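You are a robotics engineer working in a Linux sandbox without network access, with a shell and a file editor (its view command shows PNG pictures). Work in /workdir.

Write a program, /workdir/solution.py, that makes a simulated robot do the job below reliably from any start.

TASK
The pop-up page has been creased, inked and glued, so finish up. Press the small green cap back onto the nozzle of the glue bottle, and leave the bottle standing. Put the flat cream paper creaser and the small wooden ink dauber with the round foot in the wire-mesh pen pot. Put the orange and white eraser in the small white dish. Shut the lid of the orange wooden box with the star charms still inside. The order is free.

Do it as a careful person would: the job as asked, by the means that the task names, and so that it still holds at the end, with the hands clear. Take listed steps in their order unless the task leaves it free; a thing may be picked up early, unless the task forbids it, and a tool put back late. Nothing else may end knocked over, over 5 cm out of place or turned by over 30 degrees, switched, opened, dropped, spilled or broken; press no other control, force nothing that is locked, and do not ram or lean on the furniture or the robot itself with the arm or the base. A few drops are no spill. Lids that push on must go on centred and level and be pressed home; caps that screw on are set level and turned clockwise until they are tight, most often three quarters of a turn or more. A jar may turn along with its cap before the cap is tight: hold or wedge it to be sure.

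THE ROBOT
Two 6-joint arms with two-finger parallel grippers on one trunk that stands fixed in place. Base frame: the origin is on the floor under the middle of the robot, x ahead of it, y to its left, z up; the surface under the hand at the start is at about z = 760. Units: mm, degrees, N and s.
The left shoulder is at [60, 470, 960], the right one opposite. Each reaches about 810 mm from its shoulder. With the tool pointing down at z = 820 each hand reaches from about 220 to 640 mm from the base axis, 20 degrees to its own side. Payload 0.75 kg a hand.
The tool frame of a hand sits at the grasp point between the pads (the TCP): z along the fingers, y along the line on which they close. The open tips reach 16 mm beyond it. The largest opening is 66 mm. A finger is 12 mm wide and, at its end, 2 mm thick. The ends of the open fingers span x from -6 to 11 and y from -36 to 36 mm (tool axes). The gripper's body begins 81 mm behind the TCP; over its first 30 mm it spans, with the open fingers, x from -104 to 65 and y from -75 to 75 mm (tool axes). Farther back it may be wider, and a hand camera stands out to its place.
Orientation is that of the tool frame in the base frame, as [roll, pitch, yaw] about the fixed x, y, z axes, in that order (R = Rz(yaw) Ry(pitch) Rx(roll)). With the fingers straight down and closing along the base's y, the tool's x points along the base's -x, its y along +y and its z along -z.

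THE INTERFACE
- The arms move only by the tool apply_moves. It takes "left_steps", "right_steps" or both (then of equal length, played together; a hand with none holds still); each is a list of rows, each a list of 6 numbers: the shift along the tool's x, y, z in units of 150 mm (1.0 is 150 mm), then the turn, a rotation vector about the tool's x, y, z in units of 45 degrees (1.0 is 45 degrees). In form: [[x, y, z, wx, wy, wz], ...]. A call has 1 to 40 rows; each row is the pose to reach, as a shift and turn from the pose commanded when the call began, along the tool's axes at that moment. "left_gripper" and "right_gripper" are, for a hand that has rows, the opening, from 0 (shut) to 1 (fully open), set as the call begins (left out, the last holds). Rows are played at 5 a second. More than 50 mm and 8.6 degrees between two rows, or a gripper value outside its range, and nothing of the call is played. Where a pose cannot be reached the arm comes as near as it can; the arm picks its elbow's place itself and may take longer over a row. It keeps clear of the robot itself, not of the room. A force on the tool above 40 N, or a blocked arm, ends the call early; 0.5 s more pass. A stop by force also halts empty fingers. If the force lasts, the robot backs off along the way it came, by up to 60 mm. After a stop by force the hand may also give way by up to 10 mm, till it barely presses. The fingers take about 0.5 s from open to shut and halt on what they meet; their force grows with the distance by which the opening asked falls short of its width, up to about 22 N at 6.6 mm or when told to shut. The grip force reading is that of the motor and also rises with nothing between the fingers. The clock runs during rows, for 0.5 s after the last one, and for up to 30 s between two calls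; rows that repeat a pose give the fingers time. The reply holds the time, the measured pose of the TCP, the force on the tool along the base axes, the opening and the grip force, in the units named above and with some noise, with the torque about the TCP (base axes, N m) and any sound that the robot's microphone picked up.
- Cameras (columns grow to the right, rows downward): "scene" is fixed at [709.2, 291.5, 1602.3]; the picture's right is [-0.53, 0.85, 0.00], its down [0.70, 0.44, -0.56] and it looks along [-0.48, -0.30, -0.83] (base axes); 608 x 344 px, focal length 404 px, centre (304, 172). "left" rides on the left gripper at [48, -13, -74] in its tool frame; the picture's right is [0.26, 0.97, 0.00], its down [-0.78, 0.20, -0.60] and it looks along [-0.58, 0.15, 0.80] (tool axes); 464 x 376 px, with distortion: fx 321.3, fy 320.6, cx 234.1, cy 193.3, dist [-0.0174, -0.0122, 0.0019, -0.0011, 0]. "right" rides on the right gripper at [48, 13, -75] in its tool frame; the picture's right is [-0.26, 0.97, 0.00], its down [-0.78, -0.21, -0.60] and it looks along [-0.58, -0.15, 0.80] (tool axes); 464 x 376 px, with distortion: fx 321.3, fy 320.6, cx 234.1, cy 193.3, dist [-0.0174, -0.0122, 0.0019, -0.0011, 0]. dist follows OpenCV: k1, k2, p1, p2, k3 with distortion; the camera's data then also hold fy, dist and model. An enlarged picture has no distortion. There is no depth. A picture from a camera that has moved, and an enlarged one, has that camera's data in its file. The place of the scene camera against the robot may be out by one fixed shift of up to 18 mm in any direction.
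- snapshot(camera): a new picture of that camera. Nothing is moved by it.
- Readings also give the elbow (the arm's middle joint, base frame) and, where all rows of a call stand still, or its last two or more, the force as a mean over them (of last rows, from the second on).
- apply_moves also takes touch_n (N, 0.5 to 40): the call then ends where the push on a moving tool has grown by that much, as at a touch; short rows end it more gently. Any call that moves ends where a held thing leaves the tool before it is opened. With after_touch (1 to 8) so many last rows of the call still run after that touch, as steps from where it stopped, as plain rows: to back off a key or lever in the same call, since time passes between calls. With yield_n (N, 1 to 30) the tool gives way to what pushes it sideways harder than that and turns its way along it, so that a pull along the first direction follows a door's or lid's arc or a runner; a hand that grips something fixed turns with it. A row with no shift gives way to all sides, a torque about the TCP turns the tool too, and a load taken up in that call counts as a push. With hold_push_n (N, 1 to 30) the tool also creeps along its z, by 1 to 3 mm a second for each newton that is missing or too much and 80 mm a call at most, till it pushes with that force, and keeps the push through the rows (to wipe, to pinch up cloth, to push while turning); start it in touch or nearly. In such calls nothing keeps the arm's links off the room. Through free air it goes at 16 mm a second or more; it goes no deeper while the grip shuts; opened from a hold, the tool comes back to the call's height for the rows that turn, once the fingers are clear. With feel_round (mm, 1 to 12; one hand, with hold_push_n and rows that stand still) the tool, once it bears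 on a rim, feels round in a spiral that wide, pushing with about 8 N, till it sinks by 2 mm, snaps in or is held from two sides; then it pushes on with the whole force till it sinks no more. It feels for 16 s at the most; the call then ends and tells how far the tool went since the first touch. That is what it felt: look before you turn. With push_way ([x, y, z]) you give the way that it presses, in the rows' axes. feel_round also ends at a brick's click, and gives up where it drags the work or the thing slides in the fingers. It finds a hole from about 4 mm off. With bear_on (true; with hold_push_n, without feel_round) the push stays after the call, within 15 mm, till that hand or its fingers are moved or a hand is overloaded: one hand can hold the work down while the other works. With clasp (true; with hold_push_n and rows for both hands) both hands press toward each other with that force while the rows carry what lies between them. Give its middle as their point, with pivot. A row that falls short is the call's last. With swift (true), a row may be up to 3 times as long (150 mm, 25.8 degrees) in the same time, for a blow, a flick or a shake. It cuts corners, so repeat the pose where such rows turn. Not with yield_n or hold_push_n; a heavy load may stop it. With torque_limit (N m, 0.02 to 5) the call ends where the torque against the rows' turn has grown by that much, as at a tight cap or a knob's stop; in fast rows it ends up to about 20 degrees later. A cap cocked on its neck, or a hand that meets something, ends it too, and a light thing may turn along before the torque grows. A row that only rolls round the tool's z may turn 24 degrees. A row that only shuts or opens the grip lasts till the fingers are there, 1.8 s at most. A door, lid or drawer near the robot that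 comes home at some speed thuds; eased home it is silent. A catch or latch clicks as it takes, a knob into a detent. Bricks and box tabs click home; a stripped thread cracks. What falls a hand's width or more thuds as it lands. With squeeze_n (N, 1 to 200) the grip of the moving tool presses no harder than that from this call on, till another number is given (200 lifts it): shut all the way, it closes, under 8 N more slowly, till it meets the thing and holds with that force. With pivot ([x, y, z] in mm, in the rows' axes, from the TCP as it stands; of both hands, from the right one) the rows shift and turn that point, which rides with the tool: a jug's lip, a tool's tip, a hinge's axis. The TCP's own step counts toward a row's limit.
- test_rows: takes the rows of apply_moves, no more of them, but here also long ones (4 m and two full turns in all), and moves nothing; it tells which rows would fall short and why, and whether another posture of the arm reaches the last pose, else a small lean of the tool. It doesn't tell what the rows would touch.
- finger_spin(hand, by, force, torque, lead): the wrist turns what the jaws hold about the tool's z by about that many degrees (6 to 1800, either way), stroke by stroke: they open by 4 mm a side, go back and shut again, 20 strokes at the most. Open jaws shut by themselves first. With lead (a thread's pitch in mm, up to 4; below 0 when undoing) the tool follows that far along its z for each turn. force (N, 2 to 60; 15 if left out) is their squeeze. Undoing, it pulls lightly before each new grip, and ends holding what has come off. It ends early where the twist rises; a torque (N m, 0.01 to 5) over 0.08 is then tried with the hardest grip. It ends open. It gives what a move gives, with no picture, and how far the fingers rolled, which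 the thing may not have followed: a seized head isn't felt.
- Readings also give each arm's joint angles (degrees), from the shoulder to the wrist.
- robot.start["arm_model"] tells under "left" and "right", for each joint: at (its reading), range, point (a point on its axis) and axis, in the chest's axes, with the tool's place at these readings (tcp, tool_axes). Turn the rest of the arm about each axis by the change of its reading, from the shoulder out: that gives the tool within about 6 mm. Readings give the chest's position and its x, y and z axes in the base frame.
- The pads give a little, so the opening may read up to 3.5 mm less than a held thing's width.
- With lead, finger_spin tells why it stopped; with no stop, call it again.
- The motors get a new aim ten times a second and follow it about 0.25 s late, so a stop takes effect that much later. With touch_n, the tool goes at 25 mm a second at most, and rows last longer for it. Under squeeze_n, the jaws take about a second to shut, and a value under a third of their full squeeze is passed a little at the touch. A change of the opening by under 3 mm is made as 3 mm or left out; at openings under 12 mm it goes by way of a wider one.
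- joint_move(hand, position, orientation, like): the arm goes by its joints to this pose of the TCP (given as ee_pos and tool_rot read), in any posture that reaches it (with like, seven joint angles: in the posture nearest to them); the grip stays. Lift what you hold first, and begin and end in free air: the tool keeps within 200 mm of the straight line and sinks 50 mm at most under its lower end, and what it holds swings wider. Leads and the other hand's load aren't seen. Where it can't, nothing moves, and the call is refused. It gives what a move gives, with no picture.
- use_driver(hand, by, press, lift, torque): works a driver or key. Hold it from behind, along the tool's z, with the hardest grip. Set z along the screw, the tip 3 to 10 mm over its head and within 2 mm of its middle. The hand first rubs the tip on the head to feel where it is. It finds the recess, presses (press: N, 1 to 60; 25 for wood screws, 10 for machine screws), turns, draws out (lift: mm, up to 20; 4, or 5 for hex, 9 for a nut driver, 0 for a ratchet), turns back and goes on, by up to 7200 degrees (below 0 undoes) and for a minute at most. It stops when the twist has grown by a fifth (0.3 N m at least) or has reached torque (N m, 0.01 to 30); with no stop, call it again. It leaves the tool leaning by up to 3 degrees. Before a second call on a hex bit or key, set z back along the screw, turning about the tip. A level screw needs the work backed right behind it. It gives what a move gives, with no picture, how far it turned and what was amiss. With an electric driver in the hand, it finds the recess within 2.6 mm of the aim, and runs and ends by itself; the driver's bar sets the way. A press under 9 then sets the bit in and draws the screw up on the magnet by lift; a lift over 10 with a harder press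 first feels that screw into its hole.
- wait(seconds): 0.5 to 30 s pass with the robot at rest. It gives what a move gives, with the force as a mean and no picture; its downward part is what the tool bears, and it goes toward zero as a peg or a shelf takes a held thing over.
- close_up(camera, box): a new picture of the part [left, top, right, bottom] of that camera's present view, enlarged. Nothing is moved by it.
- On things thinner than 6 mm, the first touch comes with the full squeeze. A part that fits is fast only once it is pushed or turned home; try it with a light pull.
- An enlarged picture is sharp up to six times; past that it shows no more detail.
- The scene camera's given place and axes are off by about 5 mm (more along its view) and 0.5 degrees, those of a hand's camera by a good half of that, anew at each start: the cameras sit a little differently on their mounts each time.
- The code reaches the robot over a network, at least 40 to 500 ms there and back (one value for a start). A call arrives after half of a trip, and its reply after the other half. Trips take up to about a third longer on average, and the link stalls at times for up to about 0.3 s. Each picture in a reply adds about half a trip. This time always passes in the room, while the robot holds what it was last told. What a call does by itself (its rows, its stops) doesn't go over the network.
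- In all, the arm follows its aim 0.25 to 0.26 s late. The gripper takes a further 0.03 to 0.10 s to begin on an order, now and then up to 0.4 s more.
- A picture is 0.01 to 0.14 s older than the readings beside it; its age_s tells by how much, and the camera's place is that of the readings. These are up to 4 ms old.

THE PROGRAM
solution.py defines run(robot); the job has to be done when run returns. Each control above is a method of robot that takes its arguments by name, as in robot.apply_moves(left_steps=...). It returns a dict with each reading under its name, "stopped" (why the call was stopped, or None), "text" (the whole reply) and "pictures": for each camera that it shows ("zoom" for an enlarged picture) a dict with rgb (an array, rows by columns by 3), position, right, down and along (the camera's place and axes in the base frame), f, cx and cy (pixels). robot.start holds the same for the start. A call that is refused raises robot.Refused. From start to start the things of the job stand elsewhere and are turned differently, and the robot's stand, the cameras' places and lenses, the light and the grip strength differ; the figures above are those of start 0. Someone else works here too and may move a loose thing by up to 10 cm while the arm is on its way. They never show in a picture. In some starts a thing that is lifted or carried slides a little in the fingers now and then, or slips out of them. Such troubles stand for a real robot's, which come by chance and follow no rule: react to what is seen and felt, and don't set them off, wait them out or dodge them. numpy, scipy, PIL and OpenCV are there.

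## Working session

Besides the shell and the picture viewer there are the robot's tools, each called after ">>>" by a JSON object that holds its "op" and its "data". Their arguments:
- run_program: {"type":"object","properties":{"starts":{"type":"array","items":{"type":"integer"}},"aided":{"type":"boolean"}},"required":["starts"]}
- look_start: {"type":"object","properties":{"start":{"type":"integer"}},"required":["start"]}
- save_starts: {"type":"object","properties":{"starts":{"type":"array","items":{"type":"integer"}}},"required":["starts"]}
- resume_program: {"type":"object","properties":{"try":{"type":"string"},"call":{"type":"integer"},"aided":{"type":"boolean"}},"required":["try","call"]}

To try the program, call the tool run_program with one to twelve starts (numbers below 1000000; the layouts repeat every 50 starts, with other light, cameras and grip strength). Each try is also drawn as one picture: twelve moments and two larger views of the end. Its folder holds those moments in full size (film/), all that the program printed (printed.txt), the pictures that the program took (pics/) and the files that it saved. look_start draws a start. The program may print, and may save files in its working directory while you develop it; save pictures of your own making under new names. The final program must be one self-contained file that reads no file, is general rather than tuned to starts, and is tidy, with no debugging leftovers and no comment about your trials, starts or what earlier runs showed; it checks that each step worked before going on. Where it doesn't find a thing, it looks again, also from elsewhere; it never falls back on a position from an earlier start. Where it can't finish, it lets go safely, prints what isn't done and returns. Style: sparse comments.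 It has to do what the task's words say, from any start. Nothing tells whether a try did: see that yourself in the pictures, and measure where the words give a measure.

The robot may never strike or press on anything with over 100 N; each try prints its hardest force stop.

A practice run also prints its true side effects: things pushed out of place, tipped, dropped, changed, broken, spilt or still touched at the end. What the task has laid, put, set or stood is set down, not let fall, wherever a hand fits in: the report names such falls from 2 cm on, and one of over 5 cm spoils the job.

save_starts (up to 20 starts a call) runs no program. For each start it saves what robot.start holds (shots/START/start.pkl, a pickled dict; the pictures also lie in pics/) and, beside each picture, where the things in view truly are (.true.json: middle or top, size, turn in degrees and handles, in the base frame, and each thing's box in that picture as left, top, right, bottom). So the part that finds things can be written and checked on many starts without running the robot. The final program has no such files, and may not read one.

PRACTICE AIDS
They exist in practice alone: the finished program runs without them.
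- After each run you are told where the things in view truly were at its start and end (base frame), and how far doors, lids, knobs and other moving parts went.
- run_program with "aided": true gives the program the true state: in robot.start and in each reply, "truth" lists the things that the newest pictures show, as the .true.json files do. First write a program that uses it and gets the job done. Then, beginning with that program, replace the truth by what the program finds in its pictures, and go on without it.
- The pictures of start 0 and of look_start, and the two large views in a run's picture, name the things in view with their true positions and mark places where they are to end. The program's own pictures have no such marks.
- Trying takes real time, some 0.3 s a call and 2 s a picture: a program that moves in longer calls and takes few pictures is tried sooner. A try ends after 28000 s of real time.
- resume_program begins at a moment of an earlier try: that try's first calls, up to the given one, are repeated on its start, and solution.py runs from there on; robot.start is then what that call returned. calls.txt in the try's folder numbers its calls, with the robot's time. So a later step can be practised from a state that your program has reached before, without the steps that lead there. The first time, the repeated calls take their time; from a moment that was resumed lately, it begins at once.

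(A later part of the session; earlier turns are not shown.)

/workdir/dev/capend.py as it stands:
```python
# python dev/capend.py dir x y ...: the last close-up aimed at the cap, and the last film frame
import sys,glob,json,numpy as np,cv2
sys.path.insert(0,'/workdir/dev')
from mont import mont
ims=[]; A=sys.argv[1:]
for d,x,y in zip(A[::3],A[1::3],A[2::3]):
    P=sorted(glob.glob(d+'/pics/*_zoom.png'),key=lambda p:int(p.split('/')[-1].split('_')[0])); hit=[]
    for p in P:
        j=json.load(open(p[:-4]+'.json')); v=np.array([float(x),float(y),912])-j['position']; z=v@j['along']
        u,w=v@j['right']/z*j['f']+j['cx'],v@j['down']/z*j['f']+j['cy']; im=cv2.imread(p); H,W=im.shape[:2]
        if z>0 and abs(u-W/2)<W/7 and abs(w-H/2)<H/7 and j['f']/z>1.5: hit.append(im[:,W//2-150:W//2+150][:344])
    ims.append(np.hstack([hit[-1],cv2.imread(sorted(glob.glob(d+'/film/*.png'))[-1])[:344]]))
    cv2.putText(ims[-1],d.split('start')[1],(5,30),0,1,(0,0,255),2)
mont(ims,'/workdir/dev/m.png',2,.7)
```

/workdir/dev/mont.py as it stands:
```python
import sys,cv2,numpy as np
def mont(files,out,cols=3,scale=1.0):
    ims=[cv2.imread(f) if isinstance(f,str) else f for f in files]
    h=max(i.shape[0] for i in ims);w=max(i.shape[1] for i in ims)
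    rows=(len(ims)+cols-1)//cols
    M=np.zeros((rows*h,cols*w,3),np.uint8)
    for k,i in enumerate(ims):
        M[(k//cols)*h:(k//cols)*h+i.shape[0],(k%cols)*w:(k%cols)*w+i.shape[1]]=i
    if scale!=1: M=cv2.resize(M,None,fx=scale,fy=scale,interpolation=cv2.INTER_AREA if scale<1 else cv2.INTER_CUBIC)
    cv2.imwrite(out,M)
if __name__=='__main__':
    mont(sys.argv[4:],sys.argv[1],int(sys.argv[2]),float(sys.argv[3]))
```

View /workdir/dev/m.png

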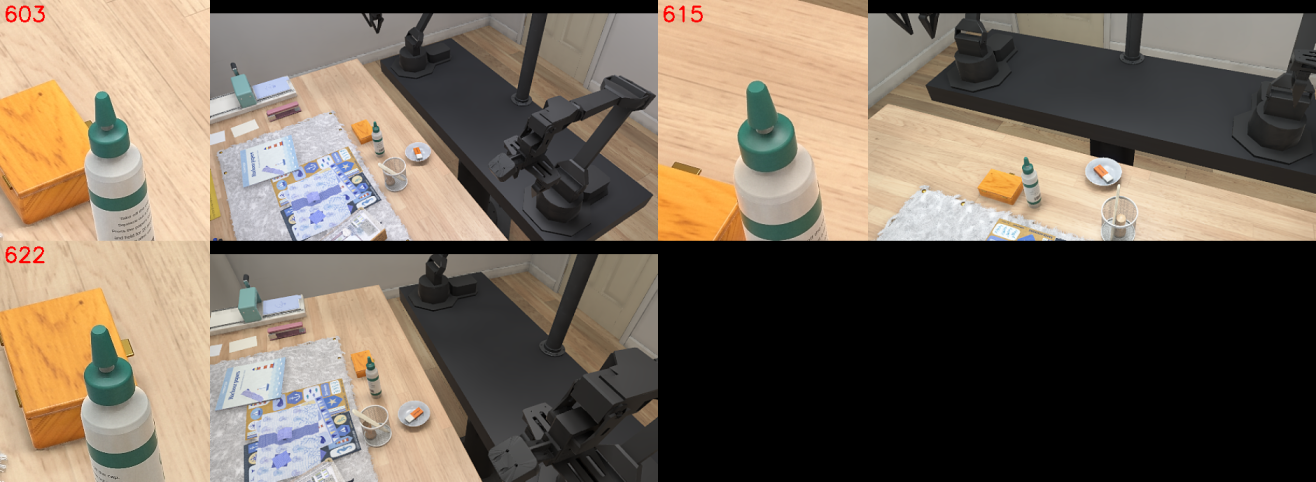

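>>> {"op": "run_program", "data": {"starts": [702,711,724,733,745]}}

```text
start 702: the program ran to its end; ended at 463 s after 291 calls; force stops 0; side effects: none; picture: runs/053_start702/film.png
truly, at the start (base frame, mm): eraser middle [393.0, -95.0, 766.0], turned 62.0 degrees; trinket dish middle [344.0, 36.0, 773.0], turned 152.0 degrees; glue bottle middle [525.0, -89.0, 845.0], turned 49.0 degrees; ink dauber middle [521.0, 352.0, 795.0], turned 74.0 degrees; pen pot middle [489.0, 90.0, 809.0], turned 95.0 degrees; trinket box lid middle [530.0, -180.0, 821.0], turned to 110.0 degrees (shut 0.0, open 110.0); bone folder middle [369.0, 200.0, 763.0], turned 176.0 degrees; glue cap middle [500.0, 20.0, 771.0], turned -90.0 degrees; star charm middle [472.0, -152.0, 765.0], turned -81.0 degrees; wooden trinket box middle [480.0, -180.0, 774.0], turned -90.0 degrees; star charm middle [473.0, -210.0, 765.0], turned -41.0 degrees; sailing boat chipboard shape middle [598.0, 83.0, 775.0], turned -90.0 degrees; star charm middle [489.0, -181.0, 765.0], turned -61.0 degrees; seahorse chipboard shape middle [610.0, 149.0, 775.0], turned -90.0 degrees; lighthouse chipboard shape middle [612.0, 120.0, 775.0], turned -90.0 degrees; kelp chipboard shape middle [600.0, 39.0, 775.0], turned -90.0 degrees
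truly, at the end (base frame, mm): eraser middle [344.0, 36.0, 771.0], turned 11.0 degrees; trinket dish middle [344.0, 36.0, 773.0], turned 152.0 degrees; glue bottle middle [525.0, -89.0, 845.0], turned 49.0 degrees; ink dauber middle [509.0, 79.0, 800.0], turned 1.0 degrees; pen pot middle [489.0, 90.0, 809.0], turned 95.0 degrees; trinket box lid middle [480.0, -180.0, 791.0], turned to -0.0 degrees (shut 0.0, open 110.0); bone folder middle [496.0, 86.0, 826.0], turned -27.0 degrees
truly, parts that move: trinket box lid turns from 0 (shut) to 110 (open) degrees: 110 at the start, -0 to 110 on the way, -0 at the end; journal cover turns from 0 (shut) to 190 (open) degrees: -0 at the start, -0 to -0 on the way, -0 at the end; first journal insert turns from 0 (shut) to 180 (open) degrees: -0 at the start, -0 to -0 on the way, -0 at the end; second journal insert turns from 0 (shut) to 175 (open) degrees: -0 at the start, -0 to -0 on the way, -0 at the end; third journal insert turns from 0 (shut) to 160 (open) degrees: -0 at the start, -0 to -0 on the way, -0 at the end; stapler arm turns from 0 (shut) to 7 (open) degrees: -0 at the start, -0 to -0 on the way, -0 at the end
Setback: something has shifted.
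All done.

start 711: the program ran to its end; ended at 582 s after 312 calls; force stops 0; side effects: none; picture: runs/053_start711/film.png
truly, at the start (base frame, mm): eraser middle [376.0, -82.0, 766.0], turned -66.0 degrees; trinket dish middle [334.0, 33.0, 773.0], turned 151.0 degrees; glue bottle middle [487.0, -139.0, 845.0], turned -21.0 degrees; ink dauber middle [484.0, 260.0, 795.0], turned 159.0 degrees; pen pot middle [482.0, 66.0, 809.0], turned -5.0 degrees; trinket box lid middle [530.0, -230.0, 821.0], turned to 110.0 degrees (shut 0.0, open 110.0); bone folder middle [341.0, 217.0, 763.0], turned -103.0 degrees; star charm middle [472.0, -202.0, 765.0], turned -81.0 degrees; wooden trinket box middle [480.0, -230.0, 774.0], turned -90.0 degrees; star charm middle [473.0, -260.0, 765.0], turned -41.0 degrees; star charm middle [489.0, -231.0, 765.0], turned -61.0 degrees; glue cap middle [500.0, -30.0, 771.0], turned -90.0 degrees; kelp sticker middle [593.0, -154.0, 774.0], its own corners [[579.0, -125.0, 774.0], [579.0, -182.0, 774.0], [607.0, -182.0, 774.0], [607.0, -125.0, 774.0]], 100% lying open; fair winds sticker middle [626.0, -154.0, 774.0], its own corners [[614.0, -125.0, 774.0], [614.0, -182.0, 774.0], [638.0, -182.0, 774.0], [638.0, -125.0, 774.0]], 100% lying open; starfish sticker middle [621.0, -92.0, 774.0], its own corners [[601.0, -66.0, 774.0], [601.0, -118.0, 774.0], [651.0, -118.0, 774.0], [651.0, -66.0, 774.0]], 100% lying open; sailing boat chipboard shape middle [598.0, 33.0, 775.0], turned -90.0 degrees
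truly, at the end (base frame, mm): eraser middle [334.0, 33.0, 771.0], turned 64.0 degrees; trinket dish middle [334.0, 33.0, 773.0], turned 151.0 degrees; glue bottle middle [487.0, -139.0, 845.0], turned -21.0 degrees; ink dauber middle [491.0, 49.0, 799.0], turned 26.0 degrees; pen pot middle [482.0, 66.0, 809.0], turned -5.0 degrees; trinket box lid middle [478.0, -230.0, 791.0], turned to -0.0 degrees (shut 0.0, open 110.0); bone folder middle [489.0, 63.0, 827.0], turned -51.0 degrees; glue cap middle [487.0, -139.0, 922.0], turned -141.0 degrees
truly, parts that move: trinket box lid turns from 0 (shut) to 110 (open) degrees: 110 at the start, -0 to 110 on the way, -0 at the end; journal cover turns from 0 (shut) to 190 (open) degrees: -0 at the start, -0 to -0 on the way, -0 at the end; first journal insert turns from 0 (shut) to 180 (open) degrees: -0 at the start, -0 to -0 on the way, -0 at the end; second journal insert turns from 0 (shut) to 175 (open) degrees: -0 at the start, -0 to -0 on the way, -0 at the end; third journal insert turns from 0 (shut) to 160 (open) degrees: -0 at the start, -0 to -0 on the way, -0 at the end; stapler arm turns from 0 (shut) to 7 (open) degrees: -0 at the start, -0 to -0 on the way, -0 at the end
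All done.

start 724: the program ran to its end; ended at 481 s after 278 calls; force stops 0; side effects: none; picture: runs/053_start724/film.png
truly, at the start (base frame, mm): eraser middle [329.0, -134.0, 766.0], turned 166.0 degrees; trinket dish middle [296.0, 30.0, 773.0], turned 158.0 degrees; glue bottle middle [441.0, -42.0, 845.0], turned -83.0 degrees; ink dauber middle [466.0, 314.0, 795.0], turned -124.0 degrees; pen pot middle [444.0, 181.0, 809.0], turned 27.0 degrees; trinket box lid middle [480.0, -180.0, 821.0], turned to 110.0 degrees (shut 0.0, open 110.0); bone folder middle [379.0, 351.0, 763.0], turned -116.0 degrees; glue cap middle [450.0, 20.0, 771.0], turned -90.0 degrees; sailing boat chipboard shape middle [548.0, 83.0, 775.0], turned -90.0 degrees; seahorse chipboard shape middle [560.0, 149.0, 775.0], turned -90.0 degrees; lighthouse chipboard shape middle [562.0, 120.0, 775.0], turned -90.0 degrees; kelp chipboard shape middle [550.0, 39.0, 775.0], turned -90.0 degrees; star charm middle [422.0, -152.0, 765.0], turned -81.0 degrees; wooden trinket box middle [430.0, -180.0, 774.0], turned -90.0 degrees; star charm middle [439.0, -181.0, 765.0], turned -61.0 degrees; star charm middle [423.0, -210.0, 765.0], turned -41.0 degrees
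truly, at the end (base frame, mm): eraser middle [296.0, 30.0, 771.0], turned 30.0 degrees; trinket dish middle [296.0, 30.0, 773.0], turned 158.0 degrees; glue bottle middle [441.0, -42.0, 845.0], turned -83.0 degrees; ink dauber middle [436.0, 199.0, 799.0], turned 50.0 degrees; pen pot middle [445.0, 181.0, 809.0], turned 27.0 degrees; trinket box lid middle [429.0, -180.0, 791.0], turned to -0.0 degrees (shut 0.0, open 110.0); bone folder middle [452.0, 186.0, 826.0], turned 53.0 degrees
truly, parts that move: trinket box lid turns from 0 (shut) to 110 (open) degrees: 110 at the start, -0 to 110 on the way, -0 at the end; journal cover turns from 0 (shut) to 190 (open) degrees: -0 at the start, -0 to -0 on the way, -0 at the end; first journal insert turns from 0 (shut) to 180 (open) degrees: -0 at the start, -0 to -0 on the way, -0 at the end; second journal insert turns from 0 (shut) to 175 (open) degrees: -0 at the start, -0 to -0 on the way, -0 at the end; stapler arm turns from 0 (shut) to 7 (open) degrees: -0 at the start, -0 to -0 on the way, -0 at the end; third journal insert turns from 0 (shut) to 160 (open) degrees: -0 at the start, -0 to -0 on the way, -0 at the end
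Setback: something has shifted.
All done.

start 733: the program ran to its end; ended at 487 s after 281 calls; force stops 0; side effects: none; picture: runs/053_start733/film.png
truly, at the start (base frame, mm): eraser middle [307.0, -136.0, 766.0], turned -71.0 degrees; trinket dish middle [293.0, -19.0, 773.0], turned 11.0 degrees; glue bottle middle [457.0, -137.0, 845.0], turned -140.0 degrees; ink dauber middle [465.0, 298.0, 795.0], turned -123.0 degrees; pen pot middle [435.0, 114.0, 809.0], turned 91.0 degrees; trinket box lid middle [480.0, -230.0, 821.0], turned to 110.0 degrees (shut 0.0, open 110.0); bone folder middle [294.0, 246.0, 763.0], turned 62.0 degrees; star charm middle [422.0, -202.0, 765.0], turned -81.0 degrees; wooden trinket box middle [430.0, -230.0, 774.0], turned -90.0 degrees; star charm middle [439.0, -231.0, 765.0], turned -61.0 degrees; star charm middle [423.0, -260.0, 765.0], turned -41.0 degrees; glue cap middle [450.0, -30.0, 771.0], turned -90.0 degrees; kelp sticker middle [543.0, -154.0, 774.0], its own corners [[529.0, -125.0, 774.0], [529.0, -182.0, 774.0], [557.0, -182.0, 774.0], [557.0, -125.0, 774.0]], 100% lying open; seahorse chipboard shape middle [560.0, 99.0, 775.0], turned -90.0 degrees; sailing boat chipboard shape middle [548.0, 33.0, 775.0], turned -90.0 degrees; lighthouse chipboard shape middle [562.0, 70.0, 775.0], turned -90.0 degrees
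truly, at the end (base frame, mm): eraser middle [292.0, -20.0, 771.0], turned -43.0 degrees; trinket dish middle [293.0, -19.0, 773.0], turned 11.0 degrees; glue bottle middle [457.0, -137.0, 845.0], turned -140.0 degrees; ink dauber middle [441.0, 93.0, 800.0], turned -175.0 degrees; pen pot middle [435.0, 114.0, 809.0], turned 91.0 degrees; trinket box lid middle [430.0, -230.0, 791.0], turned to -0.0 degrees (shut 0.0, open 110.0); bone folder middle [433.0, 105.0, 826.0], turned -87.0 degrees; glue cap middle [457.0, -137.0, 922.0], turned -172.0 degrees; wooden trinket box middle [430.0, -230.0, 774.0], turned -90.0 degrees
truly, parts that move: trinket box lid turns from 0 (shut) to 110 (open) degrees: 110 at the start, -0 to 110 on the way, -0 at the end; journal cover turns from 0 (shut) to 190 (open) degrees: -0 at the start, -0 to -0 on the way, -0 at the end; first journal insert turns from 0 (shut) to 180 (open) degrees: -0 at the start, -0 to -0 on the way, -0 at the end; second journal insert turns from 0 (shut) to 175 (open) degrees: -0 at the start, -0 to -0 on the way, -0 at the end; third journal insert turns from 0 (shut) to 160 (open) degrees: -0 at the start, -0 to -0 on the way, -0 at the end; stapler arm turns from 0 (shut) to 7 (open) degrees: -0 at the start, -0 to -0 on the way, -0 at the end
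Setback: something has shifted.
All done.

start 745: the program ran to its end; ended at 570 s after 280 calls; force stops 0; side effects: none; picture: runs/053_start745/film.png
truly, at the start (base frame, mm): eraser middle [389.0, -157.0, 766.0], turned 102.0 degrees; trinket dish middle [330.0, -48.0, 773.0], turned 3.0 degrees; glue bottle middle [505.0, -185.0, 845.0], turned 114.0 degrees; ink dauber middle [475.0, 250.0, 795.0], turned -147.0 degrees; pen pot middle [489.0, 5.0, 809.0], turned 110.0 degrees; trinket box lid middle [530.0, -280.0, 821.0], turned to 110.0 degrees (shut 0.0, open 110.0); bone folder middle [449.0, 165.0, 763.0], turned 16.0 degrees; star charm middle [472.0, -252.0, 765.0], turned -81.0 degrees; wooden trinket box middle [480.0, -280.0, 774.0], turned -90.0 degrees; glue cap middle [500.0, -80.0, 771.0], turned -90.0 degrees; star charm middle [489.0, -281.0, 765.0], turned -61.0 degrees; star charm middle [473.0, -310.0, 765.0], turned -41.0 degrees; kelp sticker middle [593.0, -204.0, 774.0], its own corners [[579.0, -175.0, 774.0], [579.0, -232.0, 774.0], [607.0, -232.0, 774.0], [607.0, -175.0, 774.0]], 100% lying open; kelp chipboard shape middle [600.0, -60.0, 775.0], turned -90.0 degrees; starfish sticker middle [621.0, -142.0, 774.0], its own corners [[601.0, -116.0, 774.0], [601.0, -168.0, 774.0], [651.0, -168.0, 774.0], [651.0, -116.0, 774.0]], 100% lying open
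truly, at the end (base frame, mm): eraser middle [330.0, -48.0, 771.0], turned 109.0 degrees; trinket dish middle [330.0, -48.0, 773.0], turned 3.0 degrees; glue bottle middle [505.0, -185.0, 845.0], turned 114.0 degrees; ink dauber middle [503.0, -10.0, 800.0], turned 146.0 degrees; pen pot middle [489.0, 5.0, 809.0], turned 110.0 degrees; trinket box lid middle [480.0, -280.0, 791.0], turned to -0.0 degrees (shut 0.0, open 110.0); bone folder middle [484.0, -8.0, 827.0], turned -64.0 degrees; glue cap middle [505.0, -185.0, 922.0], turned -144.0 degrees; wooden trinket box middle [480.0, -280.0, 774.0], turned -90.0 degrees
truly, parts that move: trinket box lid turns from 0 (shut) to 110 (open) degrees: 110 at the start, -0 to 110 on the way, -0 at the end; journal cover turns from 0 (shut) to 190 (open) degrees: -0 at the start, -0 to -0 on the way, -0 at the end; first journal insert turns from 0 (shut) to 180 (open) degrees: -0 at the start, -0 to -0 on the way, -0 at the end; second journal insert turns from 0 (shut) to 175 (open) degrees: -0 at the start, -0 to -0 on the way, -0 at the end; third journal insert turns from 0 (shut) to 160 (open) degrees: -0 at the start, -0 to -0 on the way, -0 at the end
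Setback: something has shifted.
All done.
```

```bash
cd /workdir; python3 dev/capend.py runs/053_start702 525 -89 runs/053_start724 441 -42; cmp solution.py dev/final_v4.py && cmp solution.py runs/053_start745/solution.py && echo same; sed -n 232,250p runs/052_start636/calls.txt | tr '\n' ';'
```

```text
same
232 440.0 s apply_moves;233 440.3 s close_up;234 440.9 s close_up;235 441.7 s close_up;236 443.1 s apply_moves;237 445.2 s apply_moves;238 446.6 s apply_moves;239 448.5 s apply_moves;240 450.0 s apply_moves;241 451.4 s apply_moves;242 452.9 s apply_moves;243 454.4 s apply_moves;244 455.8 s apply_moves;245 457.3 s apply_moves;246 458.4 s apply_moves;247 460.3 s apply_moves;248 464.4 s apply_moves;249 465.5 s joint_move;250 470.6 s apply_moves;
```

View /workdir/dev/m.png

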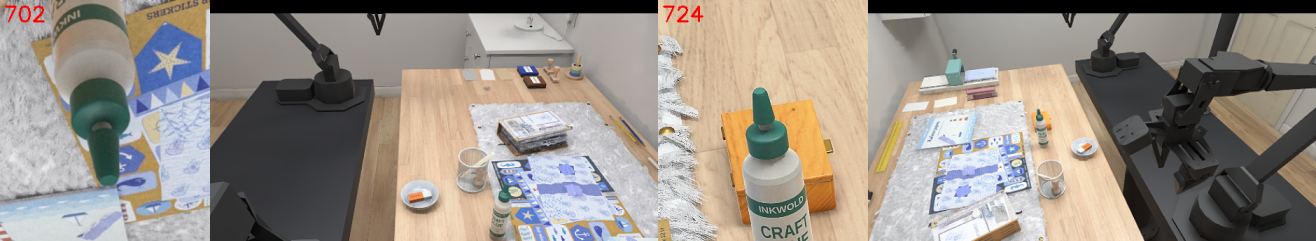

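```bash
cd /workdir; for d in runs/03[0-2]_* runs/037_* runs/04[347]_* runs/05[23]_*; do j=$(grep -c joint_move $d/calls.txt); s=$(grep -v -E 'All done|shifted|way is not free' $d/printed.txt | sort | uniq -c | tr -s ' ' | tr '\n' ';' | cut -c1-200); [ "$j" != 2 -o -n "$s" ] && echo "$d stops=$((j-2)) $s"; done; ls -d runs/03[0-2]_* runs/037_* runs/04[347]_* | wc -l; md5sum solution.py
```

```text
runs/032_start42 stops=0  1 Not done: press the cap onto the bottle; put the dauber in the pen pot.; 16 Setback: there is no free way to the cap.; 16 Setback: there is no free way to the dauber.;
runs/037_start46 stops=0  1 Setback: the fingers missed the eraser.;
runs/043_start349 stops=1 
runs/044_start434 stops=1  1 Setback: the dauber slipped out of the fingers.;
runs/047_start503 stops=0  7 Setback: the dish has been moved.;
runs/047_start525 stops=1 
runs/047_start538 stops=1  1 Setback: the creaser slipped out of the fingers.;
runs/052_start636 stops=1 
35
2bc05f81acaf22b834391283eabaa245  solution.py
```

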